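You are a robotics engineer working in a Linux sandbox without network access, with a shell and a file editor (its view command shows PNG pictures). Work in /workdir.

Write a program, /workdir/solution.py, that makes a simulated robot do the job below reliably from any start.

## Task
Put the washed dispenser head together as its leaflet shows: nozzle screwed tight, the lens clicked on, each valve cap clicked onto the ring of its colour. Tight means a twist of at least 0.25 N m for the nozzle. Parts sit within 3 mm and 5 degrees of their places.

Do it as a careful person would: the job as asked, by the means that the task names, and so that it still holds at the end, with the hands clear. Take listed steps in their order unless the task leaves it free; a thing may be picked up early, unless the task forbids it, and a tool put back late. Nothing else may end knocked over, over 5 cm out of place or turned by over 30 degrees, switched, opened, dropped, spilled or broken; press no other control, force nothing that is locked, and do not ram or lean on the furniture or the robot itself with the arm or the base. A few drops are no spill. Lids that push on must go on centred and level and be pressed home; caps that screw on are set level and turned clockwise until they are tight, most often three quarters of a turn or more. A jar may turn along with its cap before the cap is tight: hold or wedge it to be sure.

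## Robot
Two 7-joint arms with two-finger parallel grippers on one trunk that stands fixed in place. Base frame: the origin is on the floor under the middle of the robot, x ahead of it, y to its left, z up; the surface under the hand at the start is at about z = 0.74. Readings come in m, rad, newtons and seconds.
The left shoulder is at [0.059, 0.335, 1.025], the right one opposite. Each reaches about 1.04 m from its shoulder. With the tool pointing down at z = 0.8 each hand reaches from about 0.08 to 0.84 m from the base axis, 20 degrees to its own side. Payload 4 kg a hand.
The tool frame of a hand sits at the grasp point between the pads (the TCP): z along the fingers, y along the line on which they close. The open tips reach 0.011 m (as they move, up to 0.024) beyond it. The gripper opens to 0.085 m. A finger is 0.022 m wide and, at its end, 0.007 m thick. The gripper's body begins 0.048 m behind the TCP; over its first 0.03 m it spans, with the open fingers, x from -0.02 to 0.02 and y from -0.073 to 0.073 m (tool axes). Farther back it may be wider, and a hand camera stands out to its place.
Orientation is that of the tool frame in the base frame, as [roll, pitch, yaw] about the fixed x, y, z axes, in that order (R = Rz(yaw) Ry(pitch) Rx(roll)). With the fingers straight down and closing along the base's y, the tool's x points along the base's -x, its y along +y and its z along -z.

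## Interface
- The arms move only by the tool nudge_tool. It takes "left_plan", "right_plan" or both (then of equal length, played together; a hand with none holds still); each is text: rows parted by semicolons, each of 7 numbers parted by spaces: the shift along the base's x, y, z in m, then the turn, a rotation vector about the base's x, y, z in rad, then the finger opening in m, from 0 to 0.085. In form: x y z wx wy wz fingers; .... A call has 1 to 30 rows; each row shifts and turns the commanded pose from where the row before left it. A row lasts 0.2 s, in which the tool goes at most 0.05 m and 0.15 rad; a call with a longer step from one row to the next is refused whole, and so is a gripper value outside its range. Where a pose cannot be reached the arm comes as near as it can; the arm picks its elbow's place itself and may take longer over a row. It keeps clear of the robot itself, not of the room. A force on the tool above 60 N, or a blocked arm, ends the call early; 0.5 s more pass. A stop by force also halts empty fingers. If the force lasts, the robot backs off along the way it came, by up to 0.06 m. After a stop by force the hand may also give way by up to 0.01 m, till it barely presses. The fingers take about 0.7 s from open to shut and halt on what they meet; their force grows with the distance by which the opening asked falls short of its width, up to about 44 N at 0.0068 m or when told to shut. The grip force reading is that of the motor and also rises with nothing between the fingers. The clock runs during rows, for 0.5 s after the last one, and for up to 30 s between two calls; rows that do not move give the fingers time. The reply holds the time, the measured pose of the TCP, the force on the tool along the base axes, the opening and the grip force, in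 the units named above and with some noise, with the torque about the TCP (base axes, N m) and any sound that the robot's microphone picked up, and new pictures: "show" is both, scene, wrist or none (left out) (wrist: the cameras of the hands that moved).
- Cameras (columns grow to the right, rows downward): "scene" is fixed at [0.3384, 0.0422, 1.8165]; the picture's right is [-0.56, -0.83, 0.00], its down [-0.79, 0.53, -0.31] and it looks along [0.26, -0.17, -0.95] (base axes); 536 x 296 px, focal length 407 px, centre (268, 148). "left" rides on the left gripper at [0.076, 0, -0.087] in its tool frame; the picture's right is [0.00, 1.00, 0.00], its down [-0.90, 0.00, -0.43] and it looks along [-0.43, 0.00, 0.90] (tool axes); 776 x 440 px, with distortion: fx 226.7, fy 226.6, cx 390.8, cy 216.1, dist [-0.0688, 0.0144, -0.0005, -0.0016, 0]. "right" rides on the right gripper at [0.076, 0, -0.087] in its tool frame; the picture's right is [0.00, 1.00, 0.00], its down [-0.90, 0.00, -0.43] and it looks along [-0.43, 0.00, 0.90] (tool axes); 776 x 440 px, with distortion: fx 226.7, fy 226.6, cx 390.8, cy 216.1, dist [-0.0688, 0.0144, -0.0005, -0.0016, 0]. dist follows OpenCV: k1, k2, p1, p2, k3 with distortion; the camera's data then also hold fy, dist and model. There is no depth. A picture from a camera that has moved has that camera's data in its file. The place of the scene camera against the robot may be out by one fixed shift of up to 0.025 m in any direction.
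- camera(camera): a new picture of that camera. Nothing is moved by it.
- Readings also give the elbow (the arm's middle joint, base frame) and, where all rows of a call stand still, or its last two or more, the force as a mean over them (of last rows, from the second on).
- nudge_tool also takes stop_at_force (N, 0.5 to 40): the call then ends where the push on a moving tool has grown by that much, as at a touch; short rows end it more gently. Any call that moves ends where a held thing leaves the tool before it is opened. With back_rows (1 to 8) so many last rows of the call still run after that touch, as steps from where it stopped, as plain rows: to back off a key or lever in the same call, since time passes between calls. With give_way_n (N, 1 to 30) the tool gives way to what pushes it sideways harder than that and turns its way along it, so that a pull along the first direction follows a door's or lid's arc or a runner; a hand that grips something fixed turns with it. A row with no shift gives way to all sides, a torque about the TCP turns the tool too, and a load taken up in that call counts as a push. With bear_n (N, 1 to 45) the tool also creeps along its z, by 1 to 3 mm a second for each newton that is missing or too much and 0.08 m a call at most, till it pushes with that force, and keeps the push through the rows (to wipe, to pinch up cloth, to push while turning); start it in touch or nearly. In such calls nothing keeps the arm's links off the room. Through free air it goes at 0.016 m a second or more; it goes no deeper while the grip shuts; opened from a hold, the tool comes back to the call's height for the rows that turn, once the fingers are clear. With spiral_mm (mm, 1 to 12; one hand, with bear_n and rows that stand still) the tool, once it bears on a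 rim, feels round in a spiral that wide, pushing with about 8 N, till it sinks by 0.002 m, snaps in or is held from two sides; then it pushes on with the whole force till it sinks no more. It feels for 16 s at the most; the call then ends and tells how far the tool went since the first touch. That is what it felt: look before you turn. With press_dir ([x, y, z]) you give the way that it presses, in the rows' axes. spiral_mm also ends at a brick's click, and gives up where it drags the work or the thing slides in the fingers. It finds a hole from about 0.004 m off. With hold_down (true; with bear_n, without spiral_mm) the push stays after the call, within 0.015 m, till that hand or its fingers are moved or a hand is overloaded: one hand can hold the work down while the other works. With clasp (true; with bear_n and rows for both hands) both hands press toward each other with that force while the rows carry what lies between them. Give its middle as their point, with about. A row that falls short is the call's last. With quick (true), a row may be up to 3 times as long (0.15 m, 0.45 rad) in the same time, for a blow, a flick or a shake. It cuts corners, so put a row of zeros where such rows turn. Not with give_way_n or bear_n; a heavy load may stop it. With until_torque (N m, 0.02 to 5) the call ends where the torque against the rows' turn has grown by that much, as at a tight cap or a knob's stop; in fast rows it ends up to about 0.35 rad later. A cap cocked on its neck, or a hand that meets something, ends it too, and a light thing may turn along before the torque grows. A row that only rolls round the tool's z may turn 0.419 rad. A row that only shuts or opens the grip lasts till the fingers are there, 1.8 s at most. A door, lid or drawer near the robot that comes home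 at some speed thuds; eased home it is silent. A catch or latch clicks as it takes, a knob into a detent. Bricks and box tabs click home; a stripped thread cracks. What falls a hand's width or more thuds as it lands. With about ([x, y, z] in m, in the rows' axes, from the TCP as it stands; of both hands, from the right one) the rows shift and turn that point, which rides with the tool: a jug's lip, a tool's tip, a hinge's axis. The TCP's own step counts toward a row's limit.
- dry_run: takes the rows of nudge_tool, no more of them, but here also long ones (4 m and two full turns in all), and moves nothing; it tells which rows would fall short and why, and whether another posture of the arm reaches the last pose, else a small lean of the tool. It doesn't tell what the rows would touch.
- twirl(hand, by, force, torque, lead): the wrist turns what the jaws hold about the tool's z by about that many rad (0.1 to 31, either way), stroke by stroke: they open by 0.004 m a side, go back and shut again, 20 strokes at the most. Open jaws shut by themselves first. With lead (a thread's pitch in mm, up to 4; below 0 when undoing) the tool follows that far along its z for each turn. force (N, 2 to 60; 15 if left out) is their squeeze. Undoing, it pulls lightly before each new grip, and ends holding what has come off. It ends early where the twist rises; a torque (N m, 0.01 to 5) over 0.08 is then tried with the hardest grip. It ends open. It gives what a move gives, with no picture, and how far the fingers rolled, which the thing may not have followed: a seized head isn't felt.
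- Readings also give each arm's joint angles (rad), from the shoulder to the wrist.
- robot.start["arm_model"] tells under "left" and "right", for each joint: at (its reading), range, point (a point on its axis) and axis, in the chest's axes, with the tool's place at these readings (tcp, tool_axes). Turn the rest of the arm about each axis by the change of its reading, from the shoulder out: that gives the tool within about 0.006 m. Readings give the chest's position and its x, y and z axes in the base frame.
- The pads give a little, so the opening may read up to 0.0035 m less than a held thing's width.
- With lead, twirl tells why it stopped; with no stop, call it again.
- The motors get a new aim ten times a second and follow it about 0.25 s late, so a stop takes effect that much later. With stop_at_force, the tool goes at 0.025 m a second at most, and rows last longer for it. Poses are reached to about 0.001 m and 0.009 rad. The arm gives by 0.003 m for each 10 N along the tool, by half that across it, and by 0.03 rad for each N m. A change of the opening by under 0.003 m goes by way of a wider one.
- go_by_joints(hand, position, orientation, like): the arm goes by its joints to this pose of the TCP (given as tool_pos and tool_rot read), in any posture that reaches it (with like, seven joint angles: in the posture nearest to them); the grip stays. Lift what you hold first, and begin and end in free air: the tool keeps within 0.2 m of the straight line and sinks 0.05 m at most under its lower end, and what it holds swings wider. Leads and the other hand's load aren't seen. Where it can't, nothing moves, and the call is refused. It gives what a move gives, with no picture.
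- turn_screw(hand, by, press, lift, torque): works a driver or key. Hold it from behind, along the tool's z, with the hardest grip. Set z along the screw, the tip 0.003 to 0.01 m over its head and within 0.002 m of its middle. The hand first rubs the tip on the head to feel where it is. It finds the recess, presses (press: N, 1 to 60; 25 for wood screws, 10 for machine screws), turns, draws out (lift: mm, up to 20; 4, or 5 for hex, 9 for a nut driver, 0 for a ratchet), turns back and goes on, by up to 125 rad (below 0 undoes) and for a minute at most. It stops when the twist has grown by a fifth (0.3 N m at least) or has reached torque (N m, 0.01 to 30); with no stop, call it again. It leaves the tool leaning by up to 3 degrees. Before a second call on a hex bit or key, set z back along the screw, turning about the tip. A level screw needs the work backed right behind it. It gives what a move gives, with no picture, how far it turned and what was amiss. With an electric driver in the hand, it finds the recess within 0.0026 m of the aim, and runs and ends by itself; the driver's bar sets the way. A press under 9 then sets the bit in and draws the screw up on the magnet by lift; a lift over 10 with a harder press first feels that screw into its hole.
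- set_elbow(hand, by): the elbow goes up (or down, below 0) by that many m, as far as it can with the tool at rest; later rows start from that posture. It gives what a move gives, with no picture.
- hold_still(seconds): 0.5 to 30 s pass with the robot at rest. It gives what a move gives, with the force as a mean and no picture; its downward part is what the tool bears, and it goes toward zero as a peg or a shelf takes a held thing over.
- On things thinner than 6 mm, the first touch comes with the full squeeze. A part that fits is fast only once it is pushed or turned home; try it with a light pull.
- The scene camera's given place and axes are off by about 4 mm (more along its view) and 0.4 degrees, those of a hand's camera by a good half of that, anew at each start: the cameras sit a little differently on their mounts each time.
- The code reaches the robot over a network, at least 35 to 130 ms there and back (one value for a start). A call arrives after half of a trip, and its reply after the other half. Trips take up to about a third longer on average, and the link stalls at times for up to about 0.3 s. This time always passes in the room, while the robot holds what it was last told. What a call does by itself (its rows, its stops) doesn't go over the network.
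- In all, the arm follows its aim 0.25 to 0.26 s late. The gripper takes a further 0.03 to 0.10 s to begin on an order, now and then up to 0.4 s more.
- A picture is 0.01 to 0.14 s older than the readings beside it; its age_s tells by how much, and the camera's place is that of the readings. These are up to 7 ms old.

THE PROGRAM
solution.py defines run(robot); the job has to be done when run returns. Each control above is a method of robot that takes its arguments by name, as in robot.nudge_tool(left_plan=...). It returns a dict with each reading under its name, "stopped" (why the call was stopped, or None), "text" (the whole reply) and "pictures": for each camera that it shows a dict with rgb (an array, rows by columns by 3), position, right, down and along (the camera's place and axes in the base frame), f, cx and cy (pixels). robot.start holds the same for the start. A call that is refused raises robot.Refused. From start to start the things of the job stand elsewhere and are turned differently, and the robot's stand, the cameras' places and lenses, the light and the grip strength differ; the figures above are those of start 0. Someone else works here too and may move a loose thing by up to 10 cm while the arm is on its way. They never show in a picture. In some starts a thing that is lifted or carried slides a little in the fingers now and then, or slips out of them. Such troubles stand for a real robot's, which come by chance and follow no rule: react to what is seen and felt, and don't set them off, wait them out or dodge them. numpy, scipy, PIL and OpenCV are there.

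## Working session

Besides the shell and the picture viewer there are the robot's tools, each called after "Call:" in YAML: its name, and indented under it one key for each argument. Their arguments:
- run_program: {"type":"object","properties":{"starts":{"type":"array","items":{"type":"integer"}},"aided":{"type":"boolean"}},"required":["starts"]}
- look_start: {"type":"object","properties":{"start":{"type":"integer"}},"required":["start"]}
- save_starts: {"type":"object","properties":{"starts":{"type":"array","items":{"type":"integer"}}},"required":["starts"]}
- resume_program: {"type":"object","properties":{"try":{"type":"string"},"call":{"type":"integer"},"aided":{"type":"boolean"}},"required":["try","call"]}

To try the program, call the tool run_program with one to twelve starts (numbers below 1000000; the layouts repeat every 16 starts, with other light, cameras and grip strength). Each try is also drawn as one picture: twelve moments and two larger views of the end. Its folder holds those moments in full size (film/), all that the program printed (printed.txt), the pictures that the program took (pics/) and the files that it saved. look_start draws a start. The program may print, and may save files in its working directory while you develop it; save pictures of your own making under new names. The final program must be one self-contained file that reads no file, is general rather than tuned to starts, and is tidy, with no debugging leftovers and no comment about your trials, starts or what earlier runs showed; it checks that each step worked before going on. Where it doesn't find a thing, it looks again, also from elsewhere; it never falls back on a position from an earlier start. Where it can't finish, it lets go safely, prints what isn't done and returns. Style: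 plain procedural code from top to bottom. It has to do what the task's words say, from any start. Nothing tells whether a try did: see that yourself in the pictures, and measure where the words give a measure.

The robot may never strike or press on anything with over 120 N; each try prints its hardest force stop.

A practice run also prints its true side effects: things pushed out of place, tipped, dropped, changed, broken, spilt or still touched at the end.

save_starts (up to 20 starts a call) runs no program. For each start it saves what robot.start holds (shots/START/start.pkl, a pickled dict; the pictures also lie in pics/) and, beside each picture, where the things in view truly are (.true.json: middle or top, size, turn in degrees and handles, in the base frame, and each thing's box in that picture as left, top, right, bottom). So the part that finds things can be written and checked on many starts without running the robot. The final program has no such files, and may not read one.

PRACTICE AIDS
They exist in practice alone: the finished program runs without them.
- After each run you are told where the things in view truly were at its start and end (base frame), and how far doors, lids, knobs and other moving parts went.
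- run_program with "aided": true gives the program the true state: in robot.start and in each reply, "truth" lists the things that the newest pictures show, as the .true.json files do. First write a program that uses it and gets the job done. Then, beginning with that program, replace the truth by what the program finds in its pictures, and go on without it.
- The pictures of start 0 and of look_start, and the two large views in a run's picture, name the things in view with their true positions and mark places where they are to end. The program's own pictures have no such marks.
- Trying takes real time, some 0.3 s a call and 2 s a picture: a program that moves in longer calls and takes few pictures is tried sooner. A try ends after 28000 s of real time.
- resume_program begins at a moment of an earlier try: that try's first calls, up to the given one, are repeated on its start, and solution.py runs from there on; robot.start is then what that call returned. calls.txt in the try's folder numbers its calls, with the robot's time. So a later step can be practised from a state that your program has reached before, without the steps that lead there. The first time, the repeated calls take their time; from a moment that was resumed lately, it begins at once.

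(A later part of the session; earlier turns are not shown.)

```bash
cd /workdir/dev; ls -la | head -100; wc -l motion.py vision.py parts.py plan.py main.py; ps aux | grep python | head
```

```text
total 150104
drwxr-xr-x 4 agent agent     4096 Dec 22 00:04 .
drwxr-xr-x 8 agent agent     4096 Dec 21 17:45 ..
-rw-r--r-- 1 agent agent     3335 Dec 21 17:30 base.py
-rw-r--r-- 1 agent agent      472 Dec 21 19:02 build.py
-rw-r--r-- 1 agent agent     1917 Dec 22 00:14 c0.log
-rw-r--r-- 1 agent agent     1640 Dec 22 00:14 c1.log
drwxr-xr-x 2 agent agent     4096 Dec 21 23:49 cand
-rw-r--r-- 1 agent agent  3649802 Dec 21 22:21 caps.pkl
-rw-r--r-- 1 agent agent     1196 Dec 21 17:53 data.py
-rw-r--r-- 1 agent agent      111 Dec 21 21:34 ed.py
-rw-r--r-- 1 agent agent   512301 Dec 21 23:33 eps.pkl
-rw-r--r-- 1 agent agent   921384 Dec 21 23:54 feat0.pkl
-rw-r--r-- 1 agent agent   805839 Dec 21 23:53 feat1.pkl
-rw-r--r-- 1 agent agent   133205 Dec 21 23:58 g0.pkl
-rw-r--r-- 1 agent agent   126156 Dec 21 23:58 g1.pkl
-rw-r--r-- 1 agent agent     2295 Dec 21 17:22 geo.py
-rw-r--r-- 1 agent agent     3172 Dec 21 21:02 lib.py
-rw-r--r-- 1 agent agent    20982 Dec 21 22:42 main.py
-rw-r--r-- 1 agent agent 69244571 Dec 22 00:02 maps0.pkl
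-rw-r--r-- 1 agent agent 77899931 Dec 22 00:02 maps1.pkl
-rw-r--r-- 1 agent agent     7283 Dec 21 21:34 motion.py
drwxr-xr-x 4 agent agent     4096 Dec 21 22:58 old
-rw-r--r-- 1 agent agent    16018 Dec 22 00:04 parts.py
-rw-r--r-- 1 agent agent    12221 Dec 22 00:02 plan.py
-rw-r--r-- 1 agent agent     2693 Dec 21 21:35 rec.py
-rw-r--r-- 1 agent agent      658 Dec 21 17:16 show.py
-rw-r--r-- 1 agent agent     1079 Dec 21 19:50 summ.py
-rw-r--r-- 1 agent agent      587 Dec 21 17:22 t1.py
-rw-r--r-- 1 agent agent      925 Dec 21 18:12 t10.py
-rw-r--r-- 1 agent agent      968 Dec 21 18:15 t11.py
-rw-r--r-- 1 agent agent      892 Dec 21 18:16 t12.py
-rw-r--r-- 1 agent agent     1020 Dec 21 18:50 t13.py
-rw-r--r-- 1 agent agent     1256 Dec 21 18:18 t14.py
-rw-r--r-- 1 agent agent      884 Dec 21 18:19 t15.py
-rw-r--r-- 1 agent agent     1065 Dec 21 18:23 t16.py
-rw-r--r-- 1 agent agent     1033 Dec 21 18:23 t17.py
-rw-r--r-- 1 agent agent      941 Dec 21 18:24 t18.py
-rw-r--r-- 1 agent agent      202 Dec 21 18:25 t19.py
-rw-r--r-- 1 agent agent     1733 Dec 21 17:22 t2.py
-rw-r--r-- 1 agent agent      879 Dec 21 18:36 t20.py
-rw-r--r-- 1 agent agent      887 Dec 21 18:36 t21.py
-rw-r--r-- 1 agent agent      459 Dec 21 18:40 t22.py
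-rw-r--r-- 1 agent agent      576 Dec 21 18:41 t23.py
-rw-r--r-- 1 agent agent      708 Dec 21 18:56 t24.py
-rw-r--r-- 1 agent agent     1022 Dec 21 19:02 t25.py
-rw-r--r-- 1 agent agent     1188 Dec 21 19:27 t26.py
-rw-r--r-- 1 agent agent     1481 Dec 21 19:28 t27.py
-rw-r--r-- 1 agent agent      714 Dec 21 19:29 t28.py
-rw-r--r-- 1 agent agent      414 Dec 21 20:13 t29.py
-rw-r--r-- 1 agent agent      741 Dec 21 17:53 t3.py
-rw-r--r-- 1 agent agent      903 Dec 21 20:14 t30.py
-rw-r--r-- 1 agent agent      742 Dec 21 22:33 t31.py
-rw-r--r-- 1 agent agent     1296 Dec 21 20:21 t32.py
-rw-r--r-- 1 agent agent      471 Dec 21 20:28 t33.py
-rw-r--r-- 1 agent agent      833 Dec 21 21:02 t34.py
-rw-r--r-- 1 agent agent      795 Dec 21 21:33 t35.py
-rw-r--r-- 1 agent agent      979 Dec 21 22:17 t36.py
-rw-r--r-- 1 agent agent     1143 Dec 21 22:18 t37.py
-rw-r--r-- 1 agent agent     1604 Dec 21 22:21 t38.py
-rw-r--r-- 1 agent agent      927 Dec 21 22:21 t39.py
-rw-r--r-- 1 agent agent     1127 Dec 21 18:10 t4.py
-rw-r--r-- 1 agent agent      860 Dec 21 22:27 t40.py
-rw-r--r-- 1 agent agent      632 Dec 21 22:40 t41.py
-rw-r--r-- 1 agent agent      323 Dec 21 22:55 t42.py
-rw-r--r-- 1 agent agent      586 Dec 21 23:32 t43.py
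-rw-r--r-- 1 agent agent     1318 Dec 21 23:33 t44.py
-rw-r--r-- 1 agent agent     1993 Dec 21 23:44 t45.py
-rw-r--r-- 1 agent agent     2091 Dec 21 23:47 t46.py
-rw-r--r-- 1 agent agent     1004 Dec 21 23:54 t47.py
-rw-r--r-- 1 agent agent      887 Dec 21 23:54 t48.py
-rw-r--r-- 1 agent agent      700 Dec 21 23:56 t49.py
-rw-r--r-- 1 agent agent      766 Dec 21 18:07 t5.py
-rw-r--r-- 1 agent agent     2040 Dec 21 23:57 t50.py
-rw-r--r-- 1 agent agent     1556 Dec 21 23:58 t51.py
-rw-r--r-- 1 agent agent      628 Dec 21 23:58 t52.py
-rw-r--r-- 1 agent agent     1166 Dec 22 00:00 t53.py
-rw-r--r-- 1 agent agent      762 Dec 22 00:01 t54.py
-rw-r--r-- 1 agent agent      336 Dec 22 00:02 t55.py
-rw-r--r-- 1 agent agent      842 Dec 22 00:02 t56.py
-rw-r--r-- 1 agent agent     1339 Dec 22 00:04 t57.py
-rw-r--r-- 1 agent agent      886 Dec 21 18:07 t6.py
-rw-r--r-- 1 agent agent     2270 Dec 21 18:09 t7.py
-rw-r--r-- 1 agent agent     1361 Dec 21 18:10 t8.py
-rw-r--r-- 1 agent agent     1224 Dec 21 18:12 t9.py
-rw-r--r-- 1 agent agent    11027 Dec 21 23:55 true0.pkl
-rw-r--r-- 1 agent agent     7800 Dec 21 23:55 true1.pkl
-rw-r--r-- 1 agent agent    10116 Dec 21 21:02 vision.py
-rw-r--r-- 1 agent agent      276 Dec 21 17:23 x0.pkl
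  184 motion.py
  196 vision.py
  282 parts.py
  199 plan.py
  434 main.py
 1295 total
agent     5147  0.0  0.0   4320  2620 ?        S    00:14   0:00 grep python
```

```bash
cd /workdir/dev; cat main.py
```

```text
# ---------------------------------------------------------------- looking around

def look_down(hand, point, yaw, height=0.0):
    """A picture from as nearly above a point, and as near to the yaw, as the hand safely gets."""
    yaws, short, lean = np.reshape(np.meshgrid(yaw + YAWS, (0.0, 0.04, 0.08, 0.12), (0.0, -0.45)), (3, -1))
    poses = poses_from(point - attitude(yaws, lean) @ CAMERA_PLACE - short[:, None] * heading(yaws), yaws, lean)
    poses[:, 2] = np.maximum(cruise_height(poses), state["table"] + height)
    costs = strain(hand, poses) / 3 + 5 * crowding(poses, WIDE_OPEN) + 2 * np.abs(unwind(yaws - yaw, 0)) + 40 * short + 15 * np.abs(lean)
    travel(hand, wound(hand, poses[costs.argmin()]))
    return take_picture(hand)


def look_from(hand, stations):
    """Pictures from above each of the stations, looking away from the robot, but back at it from the farthest ones."""
    state["opening"][hand] = WIDE_OPEN
    points = np.c_[stations, np.zeros(len(stations))]
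    return [look_down(hand, point, middle_yaw(hand, point) - 2.3 * SIDE[hand] * (point[0] < 0.72), 0.19) for point in points]


def survey():
    """Pictures of the whole table by both hands, each time from somewhat other places."""
    state["tag"] = "survey"  #D
    shift = 0.03 * np.sin(2.0 * state["surveys"])
    state["surveys"] += 1
    rows = (0.35, 0.48, 0.61)
    stations = np.array([(x, 0.38) for x in rows] + [(0.78, 0.42), (0.78, 0.24), (0.76, 0.06)] + [(x, 0.12) for x in rows[::-1]])
    hands = sorted(HANDS, key=lambda hand: hand != state["hand"])
    return [view for hand in hands for view in look_from(hand, (stations - (abs(shift), shift)) * (1, SIDE[hand]))]


def note_parts(views, low, high, support):
    """Replaces what is known of the loose parts between two corners by what the pictures show."""
    kinds = list(dict.fromkeys(kind for kind, _ in state["to do"]))
    found = find_parts(views, kinds, np.array(low), np.array(high), support)
    for part in found:
        part["trust"] -= sum(doubt for place, doubt in state["doubts"] if np.linalg.norm((part["middle"] - place)[:2]) < 0.015)
    found = [part for part in found if part["trust"] > 0.5 and all(gap_between(part, other) > -0.004 for other in state["fitted"])]
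    kept = [part for part in state["loose"] if support > state["table"] or np.any(part["middle"][:2] < low) or np.any(part["middle"][:2] > high)]
    state["loose"] = found + [part for part in kept if all(gap_between(part, other) > -0.004 for other in found if other["trust"] > part["trust"] - 1)]
    note("found", [brief(part) for part in found])  #D


def take_stock(views):
    note_parts(views, (0.26, -0.64), (0.9, 0.64), state["table"])
    map_obstacles(views, believed())


def look_around(point):
    """Looks anew at the parts near a point."""
    state["tag"] = "around"  #D
    hand = state["hand"] if SIDE[state["hand"]] * point[1] > -0.08 else HANDS[int(point[1] < 0)]
    stations = np.clip(point[:2] + np.array([(-0.12, 0.0), (-0.02, 0.08), (-0.02, -0.08), (0.05, 0.0)]), (0.31, -0.48), (0.7, 0.48))
    views = look_from(hand, stations)
    note_parts(views, point[:2] - 0.14, point[:2] + 0.14, state["table"])
    return views


def search_everywhere():
    """Looks for missing parts on the whole table, and then on the head and its plate."""
    take_stock(survey())
    if len([part for part in believed() if part["trust"] > 2.5]) < len(state["to do"]):
        views = look_around(state["head"])
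        for support in (state["head"][2], state["table"] + PLATE_HEIGHT):
            note_parts(views, state["head"][:2] - 0.1, state["head"][:2] + 0.1, support)


def feel_top(hand, pose, opening, lowest, force=3.0):
    """Lowers the finger tips from a pose until they touch or are at the lowest height; gives the height of their middle."""
    move(hand, pose)
    set_fingers(hand, opening)
    drop = tip_reach(opening) * np.cos(pose[4])
    lower(hand, lowest + drop, force, gently=0.024)
    return reading(hand, "tool_pos")[2] - drop


def locate_head():
    """Finds the head, feels for its height, and fits its pose and the cameras' mountings to close pictures. Gives the survey."""
    for _ in range(3):
        views = survey()
        head = find_head(views)
        if head is not None:
            break
    else:
        raise RuntimeError("the dispenser head was not found")
    state["head"] = head
    state["tag"] = "head"  #D
    close = [view for view in views if np.linalg.norm((eye(view) - head[:3])[:2] + (0.1, 0)) < 0.22]
    for hand in sorted(HANDS, key=lambda hand: hand != state["hand"]):
        state["opening"][hand] = WIDE_OPEN
        poses = poses_from(head[:3] + 0.06 * UP, middle_yaw(hand, head[:3]) + SIDE[hand] * np.array([-2.2, -0.8, 0.6, 2.0]), 0.0)
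        poses[:, :3] += 0.02 * heading(middle_yaw(hand, head[:3]) - SIDE[hand] * 2.8 + np.pi)
        travel(hand, poses[0])
        for pose in poses:
            move(hand, pose)
            close.append(take_picture(hand))
    bare = head[:3] + RING_CIRCLE * heading(head[3] + SIDE[hand] * np.pi / 2)
    top = feel_top(hand, np.r_[bare[:2], poses[-1, 2:]], 0.0, head[2] - 0.018)
    if abs(top - head[2]) > 0.012:
        raise RuntimeError("the top of the dispenser head could not be felt")
    state["table"] = top - HEAD_HEIGHT
    state["head"], agreement = calibrate(close, np.r_[head[:2], top, head[3]])
    note("head", state["head"] * 1000, agreement)  #D
    if agreement < 0.4:
        raise RuntimeError("the rings of the dispenser head could not be made out")
    return views


# ---------------------------------------------------------------- handling a part

CLICK_FORCE = {"cap": 20.0, "lens": 8.0}
THREAD_LENGTH = 0.006
SEATED = 0.0018


def forget(part):
    state["loose"] = [other for other in state["loose"] if other is not part]


def lose(part, reason, doubt=1.0):
    """Gives up a part that is not what or where it was thought to be; it will be looked for."""
    forget(part)
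    state["doubts"].append((part["middle"], doubt))
    state["missing at"] = part["middle"]
    raise RuntimeError(reason)


def look_again(part, view):
    """Sharpens the pose of a part by one more close picture; if that does not show it, the part counts as gone."""
    seen = match([view], match([view], part, 0.0042, 0.0007), 0.0006, 0.0002)
    note("seen", brief(seen))  #D
    if seen["score"] < max(0.2 if part["trust"] > 2.5 else 0.3, part.get("score", 0.0) / 3):
        lose(part, "it is not where it was seen")
    part["views"] = part.get("views", []) + [view]
    part.update(refine(part["views"], dict(part, middle=seen["middle"])))


def inspect(plan):
    """Looks at a part from above, and at one that lies also from both ends, to learn exactly where and how it rests."""
    state["tag"] = "A"  #D
    hand, part = plan["hand"], plan["part"]
    look_again(part, look_down(hand, part["middle"], plan["pick"][3]))
    if lies(part):
        state["tag"] = "E"  #D
        state["opening"][hand] = WIDE_OPEN
        ends = tilt_and_direction(part)[1] + np.array([0.0, np.pi])
        part["views"] += [look_down(hand, part["middle"] - 0.13 * heading(yaw), yaw) for yaw in ends]
    part.update(right_way_round(part["views"], part))
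    if lies(part):
        part.update(propped(part["views"], part))
        note("lying", brief(part), [hollowness(part["views"], part, end) for end in (1, -1)])  #D
    if part["kind"] == "gasket" and abs(part["support"] - state["table"] - GASKET_REST) < 0.001:
        part["rails"] = rail_direction(part["views"], part)
        state["rest"] = resting("gasket", part["middle"] - (HEIGHT["gasket"] + GASKET_REST / 2) * UP)


def pick_up(plan):
    """Takes a part, looking once more on the way down and before the fingers close."""
    hand, part, way = plan["hand"], plan["part"], plan["way"]
    first_direction = tilt_and_direction(part)[1]

    def aim():
        turned = unwind(tilt_and_direction(part)[1] - first_direction, 0) if lies(part) else 0.0
        return grip_poses(part, way, plan["pick"][3] + turned)[0]

    state["tag"] = "B"  #D
    state["opening"][hand] = plan["width"] + FINGER_PLAY
    travel(hand, aim())
    move(hand, at_height(aim(), max(state["table"] + 0.115, aim()[2] + 0.05)))
    look_again(part, take_picture(hand))
    move(hand, at_height(aim(), pose_of(hand)[2]))
    if lower(hand, aim()[2], force=5.0):
        lose(part, "the fingers met something on the way down", doubt=0.3)
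    state["tag"] = "C"  #D
    look_again(part, take_picture(hand))
    move(hand, aim())
    set_fingers(hand, 0.0)
    forget(part)
    gap = reading(hand, "finger_gap")
    if abs(gap - plan["width"]) > 0.004:
        set_fingers(hand, min(max(gap, plan["width"]) + FINGER_PLAY, WIDE_OPEN))
        lose(part, "the fingers did not close on it")
    held = state["held"] = in_hand(part, *tool_frame(hand), plan["width"])
    held["middle"][1] = 0.0
    note("held", held["middle"] * 1000, held["axis"], gap * 1000)  #D
    if play(hand, [np.r_[0.004 * UP, 0, 0, 0]] * 2, stop_at_force=12.0):
        let_go(hand)
        lose(part, "it is stuck fast")


def let_go(hand):
    set_fingers(hand, min(state["held"]["width"] + FINGER_PLAY, WIDE_OPEN))
    state["held"] = None


def put_down(hand, spot, yaw, lean):
    """Sets the held part down on the table, by feel."""
    held = state["held"]
    pose = release_poses(held, spot, state["table"], yaw, lean)
    travel(hand, pose)
    lower(hand, pose[2] - 0.015, force=3.0, gently=0.025)
    position, axes = tool_frame(hand)
    part = dict(held, middle=position + axes @ held["middle"], axis=axes @ held["axis"])
    tilt, direction = tilt_and_direction(part)
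    tilt = min(np.radians(KINDS[held["kind"]]["rests"]), key=lambda rest: abs(rest - tilt))
    let_go(hand)
    state["loose"].append(dict(resting(held["kind"], np.r_[part["middle"][:2], state["table"]], tilt, direction), colour=held["colour"], trust=5.0))
    move(hand, at_height(pose_of(hand), cruise_height(pose)))


def put_aside(hand):
    """Sets the held part down in a free spot, the way it hangs."""
    here, spots = pose_of(hand), free_spots()
    poses = wound(hand, release_poses(state["held"], spots[:, None], state["table"], YAWS, here[4]))
    costs = crowding(poses, state["held"]["width"] + FINGER_PLAY) + strain(hand, poses) + np.linalg.norm(poses - here, axis=-1)
    spot, yaw = np.unravel_index(costs.argmin(), costs.shape)
    put_down(hand, spots[spot], *poses[spot, yaw, 3:])


def has_slid(hand):
    """Whether a picture shows the held part elsewhere in the fingers than it was taken."""
    state["tag"] = "H"  #D
    view, held = take_picture(hand), state["held"]
    position, axes = tool_frame(hand)
    part = dict(held, middle=position + axes @ held["middle"], axis=axes @ held["axis"])
    ray = (part["middle"] - eye(view)) / np.linalg.norm(part["middle"] - eye(view))
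    aslant = np.cross(axes[:, 1], ray)
    stayed = match([view], part, 0.0005, 0.00025, np.array([aslant, 4 * ray, UP]))
    moved = match([view], part, 0.012, 0.0004, np.array([aslant, ray / 2, UP]))
    note("slid?", stayed["score"], moved["score"], (moved["middle"] - part["middle"]) @ aslant * 1000, (moved["middle"] - part["middle"]) @ axes * 1000)  #D
    return moved["score"] > stayed["score"] + 0.12 and abs((moved["middle"] - part["middle"]) @ aslant) > 0.001


def insert(plan):
    """Brings the held part to its seat and lets it go there."""
    hand, held, seat = plan["hand"], state["held"], plan["spot"]
    fit = FITS[held["kind"]]
    foot = held["middle"] - held["axis"] * HEIGHT[held["kind"]] / 2
    pose = release_poses(held, seat, plan["floor"], plan["release"][3], np.arctan2(-held["axis"][0], -held["axis"][2]))
    at_mouth = state["head"][2] + fit["mouth"] - attitude(*pose[3:])[2] @ foot
    travel(hand, pose)
    if state["slides"] < 3 and has_slid(hand):
        state["slides"] += 1
        print(f"{held['kind']}: it has slid in the fingers")
        return put_aside(hand)
    if lower(hand, at_mouth + 0.021):
        raise RuntimeError("something is in the way of its seat")
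    move(hand, at_height(pose, at_mouth + 0.018))
    state["clicked"] = False
    centre_over(hand, foot, seat, sink=0.015)
    note("centred", (tool_frame(hand)[0] + tool_frame(hand)[1] @ foot - seat) * 1000)  #D
    entered = max(at_mouth - 0.005, pose[2] + 0.0015)
    for force in (3.0, 6.0):
        if not lower(hand, pose[2], force, gently=0.05) or pose_of(hand)[2] < entered:
            break
    note("down", force, (tool_frame(hand)[0] + tool_frame(hand)[1] @ foot - seat) * 1000, (pose_of(hand)[2] - pose[2]) * 1000, reading(hand, "contact_force"))  #D
    for _ in range(2):
        if pose_of(hand)[2] > entered + 0.0007:
            nudge(hand, [STILL] * 3, bear_n=8, spiral_mm=4, press_dir=[0, 0, -1])
            note("spiral raw", state["reply"]["stopped"])  #D
            nudge(hand, [STILL] * 3, give_way_n=2)
            note("spiral", (tool_frame(hand)[0] + tool_frame(hand)[1] @ foot - seat) * 1000)  #D
    if pose_of(hand)[2] > entered + 0.001:
        raise RuntimeError("it does not go into its seat")
    if held["kind"] in CLICK_FORCE:
        lower(hand, pose[2] - 0.015, CLICK_FORCE[held["kind"]], gently=0.05)
        note("pressed", (pose_of(hand)[2] - pose[2]) * 1000, state["clicked"])  #D
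    let_go(hand)
    state["at seat"] = True


def screw_nozzle(turns):
    """Turns the nozzle by so many turns, back if below 0, or until it is tight; tells whether it got tight."""
    head, way = state["head"], np.sign(turns)
    poses = {hand: np.r_[head[:2], head[2] + 0.038, middle_yaw(hand, head[:3]), 0.0] for hand in HANDS}
    hand = min(HANDS, key=lambda hand: strain(hand, poses[hand]) + 3 * (hand != state["hand"]))
    state["opening"][hand] = 2 * RADIUS["nozzle"] + FINGER_PLAY
    travel(hand, poses[hand])
    if lower(hand, poses[hand][2] + 0.001):
        return False
    centre_over(hand, np.zeros(3), head[:3])
    for _ in range(abs(turns)):
        reply = state["reply"] = state["robot"].twirl(hand=hand, by=way * 2 * np.pi, force=30, torque=0.45, lead=way * 2.0)
        note("twirl", reply["stopped"])  #D
        if reply["stopped"]:
            break
    set_fingers(hand, state["opening"][hand])
    return "rose to the torque asked for" in reply["text"]


def seating_error(hand, kind, seat, force=3.0):
    """How far a part stands proud of its seat when the finger tips press on it; well below 0 if there is none."""
    here = pose_of(hand)
    tips = np.r_[seat[:2], state["head"][2] + FITS[kind]["mouth"] + HEIGHT[kind] + 0.006]
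    above = np.r_[tips - tip_reach(FITS[kind]["probe"]) * attitude(*here[3:])[:, 2], here[3:]]
    expected = seat[2] + HEIGHT[kind] + min(PAD_HALF_WIDTH, PROFILE[kind][-1, 0]) * abs(np.sin(here[4]))
    move(hand, at_height(here, above[2]))
    top = feel_top(hand, above, FITS[kind]["probe"], expected - 0.008 - force / 2000, force)
    note("felt", kind, force, (top - expected) * 1000, state["clicked"])  #D
    return top - expected


def make_fast(sort, seat):
    """Screws or presses home the part that was left at its seat, and feels that it sits there. One that does not is loose again."""
    kind = sort[0]
    tight = kind != "nozzle" or screw_nozzle(6)
    error = seating_error(state["hand"], kind, seat)
    unclicked = kind in CLICK_FORCE and not state["clicked"]
    if kind != "nozzle" and error > (-SEATED if unclicked else SEATED):
        error = seating_error(state["hand"], kind, seat, CLICK_FORCE.get(kind, 8.0))
    state["at seat"] = False
    if error < -SEATED:
        state["missing at"] = seat
        raise RuntimeError("it is not in its seat")
    if error > SEATED or not tight:
        if kind == "nozzle":
            screw_nozzle(-4)
            error = seating_error(state["hand"], kind, seat)
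        support = state["head"][2] + FITS[kind]["floor"]
        state["loose"].append(dict(resting(kind, seat + error * UP), support=support, colour=sort[1], trust=9.0))
        raise RuntimeError("it does not sit fast in its seat")
    state["fitted"].append(resting(kind, seat))
    if "rest" in state:
        state["fitted"].append(state.pop("rest"))


def choose_plan(sort, seat):
    """The best plan for one of the loose parts of a sort that the arms can follow."""
    parts = [part for part in believed() if (part["kind"], part["colour"]) == sort]
    if not parts:
        state["missing at"] = "anywhere"
        raise RuntimeError("none is in sight")
    plans = [plan for part in parts for plan in plans_for(part, seat)]
    plans.sort(key=lambda plan: plan["cost"] + 5 * max(3 - plan["part"]["trust"], 0) - ("views" in plan["part"]))
    for plan in plans[:40]:
        if plan["cost"] < 300 and ("views" not in plan["part"] or within_reach(plan)):
            note("plan", plan["hand"], round(plan["cost"], 1), brief(plan["part"]), plan["pick"], plan["release"], plan["to_seat"])  #D
            return plan
    for part in parts:
        forget(part)
    raise RuntimeError("neither hand can take it")


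def empty_hand():
    """Puts down what is still held after a mishap. What has slipped out right over its seat is felt for there first."""
    hand, held = state["hand"], state["held"]
    if not held:
        return
    play(hand, [STILL] * 3)
    if reading(hand, "finger_gap") > held["width"] - 0.008:
        return put_aside(hand)
    position, axes = tool_frame(hand)
    state["held"], state["missing at"] = None, position
    over_seat = np.linalg.norm((position + axes @ held["middle"] - state["seat"])[:2]) < 0.012
    if over_seat and seating_error(hand, held["kind"], state["seat"]) > -SEATED:
        state["at seat"], state["missing at"] = True, None


def look_for_missing():
    """Looks for a part that went missing: near where it was, or else everywhere."""
    place, state["missing at"] = state["missing at"], None
    if isinstance(place, str):
        search_everywhere()
    elif place is not None:
        look_around(place)


def install(sort, place):
    """Fits one part of a sort at a place of the head, and tells whether it sits there in the end."""
    kind = sort[0]
    seat = place + FITS[kind]["seat"] * UP
    state.update(seat=seat, slides=0, mishaps=[])
    most_surveys = state["surveys"] + 4
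    for _ in range(30):
        if state["surveys"] > most_surveys:
            break
        try:
            empty_hand()
            look_for_missing()
            if state["at seat"]:
                make_fast(sort, seat)
                return True
            plan = choose_plan(sort, seat + THREAD_LENGTH * UP * (kind == "nozzle"))
            if "views" not in plan["part"]:
                inspect(plan)
                continue
            pick_up(plan)
            if plan["to_seat"]:
                insert(plan)
            else:
                put_down(plan["hand"], plan["spot"], *plan["release"][3:])
        except (RuntimeError, state["robot"].Refused) as mishap:
            print(f"{kind}: {str(mishap).split(';')[0]}")
            state["mishaps"].append(pose_of(state["hand"]))
    return False


# ---------------------------------------------------------------- the job

def run(robot):
    robot = _Recorder(robot)  #D
    start = robot.start
    state.update(robot=robot, reply=start, hand=None, held=None, head=None, map=None, table=0.74, surveys=0, loose=[], fitted=[], doubts=[])
    state.update({"missing at": None, "at seat": False, "clicked": False, "opening": dict.fromkeys(HANDS, WIDE_OPEN),
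                  "shoulder": {hand: np.array(start["chest position"]) + start["arm_model"][hand]["point"][1] for hand in HANDS},
                  "mount": {hand: mounting(start["pictures"][hand], *tool_frame(hand)) for hand in HANDS}})
    rings = ("orange", "red", "yellow", "blue")
    steps = [(kind, None, "boss") for kind in ("gasket", "diffuser", "nozzle")]
    steps += [(kind, None, ring) for kind in ("sleeve", "piston") for ring in rings]
    steps += [("cap", ring, ring) for ring in rings] + [("lens", None, "post")]
    state["to do"] = [step[:2] for step in steps]
    try:
        for hand in HANDS:
            park(hand)
        take_stock(locate_head())
        head = state["head"]
        places = {"boss": head[:3], "post": head[:3] - POST_CIRCLE * heading(head[3]), **{ring: ring_place(head, ring) for ring in rings}}
        for kind, colour, place in steps:
            if not install((kind, colour), places[place]):
                break
            state["to do"].pop(0)
    except Exception as mishap:
        print(mishap)
        import traceback; note(traceback.format_exc())  #D
    for _ in range(3):
        try:
            empty_hand()
            park(state["hand"] or HANDS[0])
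            break
        except (RuntimeError, robot.Refused) as mishap:
            print(mishap)
    left = [f"{kind} ({place})" for kind, _, place in steps[len(steps) - len(state["to do"]):]]
    print("Not done: " + ", ".join(left) if left else "The dispenser head is together.")
```

```bash
cd /workdir/dev; cat motion.py plan.py
```

```text
"""Puts the washed dispenser head together in the order of its leaflet.

A hand's pose is an array (x, y, z, yaw, lean): the fingers close across the heading yaw and lean forward along it.
A part is a dict with its kind, its colour, its middle and its axis, which points from its foot to its top.
A step that goes wrong raises RuntimeError; the part is then put down or looked for, and tried again.
"""
import cv2
import numpy as np
from scipy import ndimage
from scipy.optimize import least_squares
from scipy.spatial.transform import Rotation

HANDS = ("left", "right")
SIDE = {"left": 1.0, "right": -1.0}
UP = np.array([0.0, 0.0, 1.0])
STILL = np.zeros(6)
WIDE_OPEN = 0.085
CAMERA_PLACE = np.array([0.076, 0.0, -0.087])
WRIST_TO_TCP = 0.3095
PAD_HALF_WIDTH = 0.011
PARKED_JOINTS = [-1.3, 0.4, -0.9, 2.1, 0.4, 0.9, 1.8]
state = {}


# ---------------------------------------------------------------- moving the hands

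def heading(angle):
    return np.stack([np.cos(angle), np.sin(angle), np.zeros_like(angle)], -1)


def unwind(angle, near):
    return near + (angle - near + np.pi) % (2 * np.pi) - np.pi


def attitude(yaw, lean):
    """The tool's axes as the columns of a matrix."""
    ahead, cosine, sine = heading(yaw), np.cos(lean)[..., None], np.sin(lean)[..., None]
    return np.stack([-cosine * ahead - sine * UP, np.cross(UP, ahead), sine * ahead - cosine * UP], -1)


def poses_from(positions, yaws, lean):
    return np.stack(np.broadcast_arrays(*np.moveaxis(positions, -1, 0), yaws, lean), -1)


def at_height(pose, z):
    return np.r_[pose[:2], z, pose[3:]]


def tip_reach(opening):
    """How far the finger tips reach beyond the TCP."""
    return np.sqrt(0.0575 ** 2 - (0.037 - (0.0854 - opening) / 2) ** 2) - 0.0334


def tip_drop(opening, lean):
    """How far the lowest corner of the finger tips lies below the TCP."""
    return tip_reach(opening) * np.cos(lean) + PAD_HALF_WIDTH * np.abs(np.sin(lean))


def reading(hand, name):
    return np.array(state["reply"][f"{hand}_{name}"], float)


def tool_frame(hand):
    return reading(hand, "tool_pos"), Rotation.from_euler("xyz", reading(hand, "tool_rot")).as_matrix()


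def middle_yaw(hand, positions):
    """The yaw at which the wrist is in the middle of its range."""
    offset = positions - state["shoulder"][hand]
    return np.arctan2(offset[..., 1], offset[..., 0]) + SIDE[hand] * 2.8


def pose_of(hand):
    position, axes = tool_frame(hand)
    rough = middle_yaw(hand, position - WRIST_TO_TCP * axes[:, 2]) - SIDE[hand] * reading(hand, "joint angles")[6]
    yaw = unwind(np.arctan2(-axes[0, 1], axes[1, 1]), rough)
    return np.r_[position, yaw, np.arctan2(axes[:, 2] @ heading(yaw), -axes[2, 2])]


def rows_text(hand, steps):
    return "; ".join(" ".join(f"{value:.5f}" for value in (*step, state["opening"][hand])) for step in steps)


def nudge(hand, steps, **options):
    reply = state["reply"] = state["robot"].nudge_tool(**{f"{hand}_plan": rows_text(hand, steps)}, **options)
    state["clicked"] |= "snap" in reply["text"]
    return reply


def play(hand, steps, **options):
    """Runs the steps, and tells whether a touch that was asked for ended them."""
    for first in range(0, len(steps), 30):
        reply = nudge(hand, steps[first:first + 30], **options)
        if reply["stopped"] and "as was asked" in reply["stopped"]:
            return True
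        if reply["stopped"]:
            raise RuntimeError(reply["stopped"])
    return False


def steps_through(hand, poses, stride=0.045, twist=0.13):
    """Steps that lead from where the hand is through the poses."""
    here, axes, steps = pose_of(hand), tool_frame(hand)[1], []
    for goal in poses:
        change = goal - here
        count = max(1, np.ceil(np.linalg.norm(change[:3]) / stride), np.ceil(np.linalg.norm(change[3:]) / twist))
        for share in np.arange(1, count + 1) / count:
            following = attitude(*(here + share * change)[3:])
            steps.append(np.r_[change[:3] / count, Rotation.from_matrix(following @ axes.T).as_rotvec()])
            axes = following
        here = goal
    return steps


def move(hand, *poses):
    """Takes a hand through the poses, with a second go at the last one if it falls short."""
    for way in (poses, poses[-1:]):
        play(hand, steps_through(hand, way))
        if np.all(np.abs(pose_of(hand) - poses[-1]) < (0.006, 0.006, 0.006, 0.06, 0.06)):
            return
    raise RuntimeError("the hand could not reach its aim")


def set_fingers(hand, opening):
    state["opening"][hand] = opening
    play(hand, [STILL])


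def lower(hand, z, force=4.0, gently=0.0):
    """Lowers the TCP to the height z, slowly over the last stretch, and tells whether a touch stopped it."""
    way = reading(hand, "tool_pos")[2] - z
    steps = []
    for length, stride in ((way - gently, 0.04), (min(gently, way), 0.002)):
        count = int(np.ceil(length / stride))
        steps += [np.r_[-UP * length / count, 0, 0, 0] for _ in range(count)]
    return play(hand, steps, stop_at_force=force)


def centre_over(hand, held_point, target, sink=0.0):
    """Sinks a little, or until a touch, while a point that rides with the tool is kept above a target.

    The corrections grow ever smaller, which evens out the play of the joints.
    """
    for share in 1 / np.arange(2, 7):
        position, axes = tool_frame(hand)
        if play(hand, [np.r_[share * (target - position - axes @ held_point)[:2], -sink / 5, 0, 0, 0]], stop_at_force=5.0):
            return


def cruise_height(position):
    """The height of the TCP at which the hand and its load pass over everything."""
    distance = 0.0 if state["head"] is None else np.linalg.norm(position[..., :2] - state["head"][:2], axis=-1)
    return state["table"] + np.interp(distance, (0.16, 0.26), (0.185, 0.135))


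def route(start, goal):
    """Poses that lead up, across and down to the goal; long ways and turns keep back from what stands behind the head."""
    corners = [start, goal]
    if state["head"] is not None and abs(goal[1] - start[1]) + 0.1 * np.abs(goal[3:] - start[3:]).sum() > 0.1:
        corners[1:1] = [np.r_[min(pose[0], state["head"][0] + 0.07), pose[1:]] for pose in corners]
    poses = [start]
    for first, second in zip(corners, corners[1:]):
        if np.abs(second - first).max() > 1e-6:
            poses += list(np.linspace(first, second, 2 + int(np.linalg.norm((second - first)[:2]) / 0.09))[1:])
    return [at_height(pose, max(pose[2], cruise_height(pose))) for pose in poses]


def park(hand):
    """Takes a hand out of the way, and its arm back into an easy posture."""
    here = pose_of(hand)
    if here[2] < state["table"] + 0.24:
        move(hand, *route(here, np.r_[min(here[0], 0.45), here[1], state["table"] + 0.26, here[3], 0.0]))
    yaw = SIDE[hand] * 1.6
    state["reply"] = state["robot"].go_by_joints(
        hand=hand, position=[0.32, SIDE[hand] * 0.52, state["table"] + 0.28],
        orientation=list(Rotation.from_matrix(attitude(yaw, 0.0)).as_euler("xyz")), like=PARKED_JOINTS)


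def travel(hand, goal):
    """Takes a hand to cruise height above a pose, after parking the other one."""
    if state["hand"] not in (None, hand):
        park(state["hand"])
    state["hand"] = hand
    move(hand, *route(pose_of(hand), goal))


# ---------------------------------------------------------------- planning a move

# In mm. From a part's foot up: grip is where the pads' middle takes it when it stands, waist the same when it lies.
# From the top of the head up: mouth is where its foot enters the close fit, seat where it stays, floor what the finger tips
# must keep above. Probe is the opening at which the tips meet the part's top, lean (in mrad) the most that still lets it enter.
FITS = {kind: dict(zip(("grip", "waist", "mouth", "seat", "floor", "probe", "lean"), np.array(values) / 1000)) for kind, values in {
    "gasket": (3, 3, 14.5, 0, 0, 42, 350),
    "diffuser": (16, 19, 14.5, 2, 14.5, 0, 200),
    "nozzle": (24, 26, 14.5, 5, 5, 24, 350),
    "sleeve": (25, 22, 0, -26, 0, 0, 500),
    "piston": (33, 17, 14, -22, 14, 0, 500),
    "cap": (15, 17, 14, 0, 0, 0, 350),
    "lens": (10, 12, 10, 0, 0, 0, 350)}.items()}
TIP_MARGIN = 0.0015
FINGER_PLAY = 0.010
YAWS = np.radians(np.arange(0, 360, 10))


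def map_obstacles(views, parts):
    """Maps the distances to what covers the table besides the parts: the head's plate, low things and tall things."""
    step = 0.002
    cells = grid((0.25, -0.66), (0.94, 0.66), step) + (state["table"] + 0.003) * UP
    shares = fused_map(views, cells, cover)[..., 0].astype(np.float32)
    bulky = cv2.morphologyEx(shares, cv2.MORPH_OPEN, disc(8)) > 0.65
    for x, y, radius, _ in [cylinder for part in parts for cylinder in footprint(part)]:
        shares *= (np.hypot(cells[..., 0] - x, cells[..., 1] - y) > radius + 0.005) | (bulky & (radius < 0.012))
    opened = cv2.morphologyEx(shares, cv2.MORPH_OPEN, disc(3))
    labels = ndimage.label(opened > 0.65)[0]
    solid = (labels > 0) & (np.bincount(labels.ravel())[labels] * step ** 2 > 0.0012)
    plate = solid & (np.linalg.norm(cells[..., :2] - state["head"][:2], axis=-1) < 0.128)
    labels = ndimage.label((opened > 0.45) & ~plate)[0]
    tall = (labels > 0) & np.isin(labels, np.r_[labels[-1], labels[:, 0], labels[:, -1]]) & (shares > 0.7)
    tall = cv2.morphologyEx(tall.astype(np.uint8), cv2.MORPH_CLOSE, disc(25))
    for contour in cv2.findContours(tall, cv2.RETR_EXTERNAL, cv2.CHAIN_APPROX_SIMPLE)[0]:
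        cv2.fillConvexPoly(tall, cv2.boxPoints(cv2.minAreaRect(contour)).astype(np.int32), 1)
    distances = [(ndimage.distance_transform_edt(~mask) - ndimage.distance_transform_edt(mask)) * step if mask.any()
                 else np.ones(mask.shape) for mask in (plate, solid & ~plate, tall > 0)]
    state["map"] = np.dstack(distances), cells


def believed():
    """The loose parts that are taken for real: of each sort the most trusted, as many as are still to be fitted."""
    parts = []
    for sort in dict.fromkeys(state["to do"]):
        found = [part for part in state["loose"] if (part["kind"], part["colour"]) == sort]
        parts += sorted(found, key=lambda part: -part["trust"])[:state["to do"].count(sort)]
    return parts


def clearance(points, without=None):
    """How far points stay from everything around; a gap in height counts fourfold."""
    height = points[..., 2] - state["table"]
    if state["map"] is None:
        return 4 * height
    plate, low, tall = np.moveaxis(look_up(*state["map"], points), -1, 0)
    nearest = np.min([4 * height, np.maximum(plate, 4 * (height - 0.012)), np.maximum(low, 4 * (height - 0.03)), tall + height / 2], 0)
    others = [footprint(part) for part in believed() + state["fitted"] if part is not without]
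    for x, y, radius, top in np.concatenate([[[*state["head"][:2], DISC_RADIUS, state["head"][2]]], *others]):
        sideways = np.hypot(points[..., 0] - x, points[..., 1] - y) - radius
        nearest = np.minimum(nearest, np.maximum(sideways, 4 * (points[..., 2] - top)))
    return nearest


def hand_points(opening):
    """Points on the ledges of the fingers, the gripper's body, the camera and the wrist, in the tool frame."""
    half, tip = opening / 2, tip_reach(opening)
    ledges = [(np.linspace(-0.011, 0.011, 3), (half, half + 0.0075), tip),
              (np.linspace(-0.011, 0.011, 3), (half + 0.013,), tip - 0.013),
              (np.linspace(-0.02, 0.02, 4), half + np.linspace(0.002, 0.034, 3), tip - 0.038),
              (np.linspace(-0.02, 0.02, 3), np.linspace(0.009, 0.073, 4), -0.046),
              (np.linspace(0.045, 0.105, 4), (0.009, 0.028), -0.07)]
    points = [(x, side * y, z) for xs, ys, z in ledges for x in xs for y in ys for side in (-1, 1)]
    for back in np.arange(0.075, 0.32, 0.03):
        points += list(np.interp(back, (0.075, 0.14, 0.22, 0.31), (0.046, 0.06, 0.06, 0.07)) * heading(np.arange(12) * np.pi / 6) - back * UP)
    return np.array(points)


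def crowding(poses, opening, without=None):
    """The cost of the hand's coming close to things in each of the poses."""
    points = poses[..., None, :3] + hand_points(opening) @ np.swapaxes(attitude(poses[..., 3], poses[..., 4]), -1, -2)
    nearest = clearance(points, without)
    return 12 * np.maximum(1 - nearest.min(-1) / 0.007, 0) ** 3 + 0.15 * np.maximum(1 - nearest / 0.02, 0).sum(-1)


def wound(hand, poses):
    """The same poses, with each yaw as the wrist of this hand reaches it."""
    wrists = poses[..., :3] - WRIST_TO_TCP * attitude(poses[..., 3], poses[..., 4])[..., 2]
    return poses_from(poses[..., :3], unwind(poses[..., 3], middle_yaw(hand, wrists)), poses[..., 4])


def strain(hand, poses):
    """The cost of an arm's being stretched, folded, twisted or bent back in each of the poses and at cruise height above it."""
    along = attitude(poses[..., 3], poses[..., 4])[..., 2]
    wrists = poses[..., :3] - WRIST_TO_TCP * along
    arms = wrists - state["shoulder"][hand]
    stretch = np.linalg.norm(arms + np.maximum(cruise_height(poses) - poses[..., 2], 0)[..., None] * UP, axis=-1)
    fold = np.linalg.norm(arms, axis=-1)
    twist = np.abs(wound(hand, poses)[..., 3] - middle_yaw(hand, wrists))
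    excess = np.array([(stretch - 0.69) / 0.037, (0.36 - fold) / 0.09, (twist - 2.1) / 0.5, (-0.45 - (along * arms).sum(-1) / fold) / 0.25])
    return np.where(excess < 1, 3 * np.maximum(excess, 0) ** 2, 1000 * excess).sum(0)


def wariness(poses):
    """The cost of coming back to places where something went wrong, above all with the hand turned as it was then."""
    change = poses[:, None] - np.reshape(state["mishaps"], (-1, 5))
    near = np.linalg.norm(change[..., :2], axis=-1) < 0.02
    return (near * (1 + 4 * (np.abs(unwind(change[..., 3], 0)) < 0.25) * (np.abs(change[..., 4]) < 0.1))).sum(-1)


def ways_to_grip(part):
    """Ways to take a part: the yaws, the lean, the turn that is to follow, whether by its ends, and a sideways shift."""
    tilt, direction = tilt_and_direction(part)
    if tilt < 0.3:
        yaws = part["rails"] + np.add.outer((0, np.pi), (-0.3, -0.15, 0, 0.15, 0.3)).ravel() if "rails" in part else YAWS
        ways = [(yaws, lean, 0.0, False, 0.0) for lean in (0.0, 0.15, -0.15, 0.3, -0.3, 0.45, -0.45, 0.7, -0.7)]
    else:
        yaws, turn = (YAWS if tilt > 3 else np.array([direction])), min(tilt, np.pi / 2)
        ways = [way for lean in (0.55, 0.35) for way in ((yaws + np.pi, lean, -turn, False, 0.0), (yaws, lean - turn, turn, False, 0.0))]
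        ways += [(yaws + quarter * np.pi / 2, lean, 0.0, quarter % 2 == 1 and tilt < 3, shift) for quarter in range(4)
                 for lean, shift in ((0.0, 0.0), (0.3, 0.0), (-0.3, 0.0), (0.6, 0.0), (-0.6, 0.0), (0.0, 0.006), (0.0, -0.006))]
    return [dict(zip(("yaws", "lean", "turn", "by ends", "shift"), way)) for way in ways]


def grip_poses(part, way, yaws):
    """The poses in which the fingers take a part in this way, and its width between them."""
    kind = part["kind"]
    height = FITS[kind]["grip" if part["axis"][2] > 0.95 else "waist"]
    width = 2 * (np.interp(height, *PROFILE[kind].T[::-1]) if way["turn"] or lies(part) else RADIUS[kind])
    if way["by ends"]:
        height, width = HEIGHT[kind] / 2, HEIGHT[kind]
    pads = part["middle"] + (height - HEIGHT[kind] / 2) * part["axis"] + way["shift"] * heading(yaws)
    positions = pads - (tip_reach(width) - 0.008) * attitude(yaws, way["lean"])[..., 2]
    floor = state["table"] if "rails" in part else part["support"]
    positions[..., 2] = np.maximum(positions[..., 2], floor + TIP_MARGIN + tip_drop(width, way["lean"]))
    return poses_from(positions, yaws, way["lean"]), width


def in_hand(part, position, axes, width):
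    return dict(kind=part["kind"], colour=part["colour"], middle=(part["middle"] - position) @ axes, axis=part["axis"] @ axes, width=width)


def release_poses(held, spots, floor, yaws, lean):
    """The poses in which a held part rests on the spots, or as low above them as the finger tips allow."""
    axes = attitude(yaws, lean)
    tilt = np.arccos(np.clip(attitude(0.0, lean)[2] @ held["axis"], -1, 1))
    positions = spots + resting(held["kind"], np.zeros(3), tilt)["middle"] - axes @ held["middle"]
    positions[..., 2] = np.maximum(positions[..., 2], floor + TIP_MARGIN + tip_drop(held["width"], lean))
    return poses_from(positions, yaws, lean)


def free_spots():
    """A few roomy places on the table that both hands reach."""
    spots = grid((0.34, -0.2), (0.49, 0.21), 0.02).reshape(-1, 3) + state["table"] * UP
    room = np.minimum(clearance(spots + 0.02 * UP), 0.07)
    chosen = []
    for index in np.argsort(-room + 0.05 * np.abs(spots[:, 0] - 0.43)):
        if room[index] > 0.8 * room.max() and all(np.linalg.norm(spots[index] - spot) > 0.07 for spot in chosen):
            chosen.append(spots[index])
    return np.array(chosen[:6])


def plans_for(part, seat):
    """Plans, each with its cost, to take a part to its seat or else to a free spot, where it is to stand or be easier to take."""
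    plans, spots = [], free_spots()
    for way in ways_to_grip(part):
        picks, width = grip_poses(part, way, way["yaws"])
        held = in_hand(part, picks[0, :3], attitude(*picks[0, 3:]), width)
        lean_cost = 5.0 if way["turn"] else 18 * abs(way["lean"])
        pick_cost = crowding(picks, width + FINGER_PLAY, part) + wariness(picks) + lean_cost + 0.3 * (1 - np.cos(picks[:, 3]))
        goals = [(spots, state["table"], 0 if way["turn"] else 15 + 4 * (part["axis"][2] < 0.9))]
        if part["axis"][2] > 0.95 and abs(way["lean"]) < FITS[part["kind"]]["lean"]:
            goals.append((seat[None], state["head"][2] + FITS[part["kind"]]["floor"], 0))
        for places, floor, price in goals:
            releases = release_poses(held, places[:, None], floor, YAWS, way["lean"] + way["turn"]).reshape(-1, 5)
            top_away = (attitude(*releases.T[3:]) @ held["axis"])[:, 0]
            release_cost = crowding(releases, width + FINGER_PLAY, part) + wariness(releases) + 4 * top_away + price
            for hand in HANDS:
                starts, ends = wound(hand, picks), wound(hand, releases)
                change = 0.3 * np.abs(starts[:, 3] - pose_of(hand)[3]) if hand == state["hand"] else 1.5
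                costs = (pick_cost + strain(hand, starts) + change)[:, None] + release_cost + strain(hand, ends)
                costs += 0.3 * np.abs(starts[:, None, 3] - ends[:, 3]) + 2 * np.linalg.norm(starts[:, None, :2] - ends[:, :2], axis=-1)
                for _ in range(2):
                    first, last = np.unravel_index(costs.argmin(), costs.shape)
                    plans.append(dict(cost=costs[first, last], hand=hand, part=part, way=way, pick=starts[first], width=width, floor=floor,
                                      release=ends[last], spot=places[last // len(YAWS)], to_seat=floor > state["table"]))
                    costs[:, np.abs(ends[:, 3] - ends[last, 3]) < 0.5] = np.inf
    return plans


def within_reach(plan):
    """Asks the robot whether the arm can follow a plan from where it is."""
    hand, pick, release = plan["hand"], plan["pick"], plan["release"]
    poses = [at_height(pick, cruise_height(pick)), pick, at_height(pick, cruise_height(pick)), at_height(release, cruise_height(release)), release]
    steps = steps_through(hand, poses, stride=0.2, twist=0.6)
    text = state["robot"].dry_run(**{f"{hand}_plan": rows_text(hand, steps[:30])})["text"]
    note("dry", text)  #D
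    return "short" not in text
```

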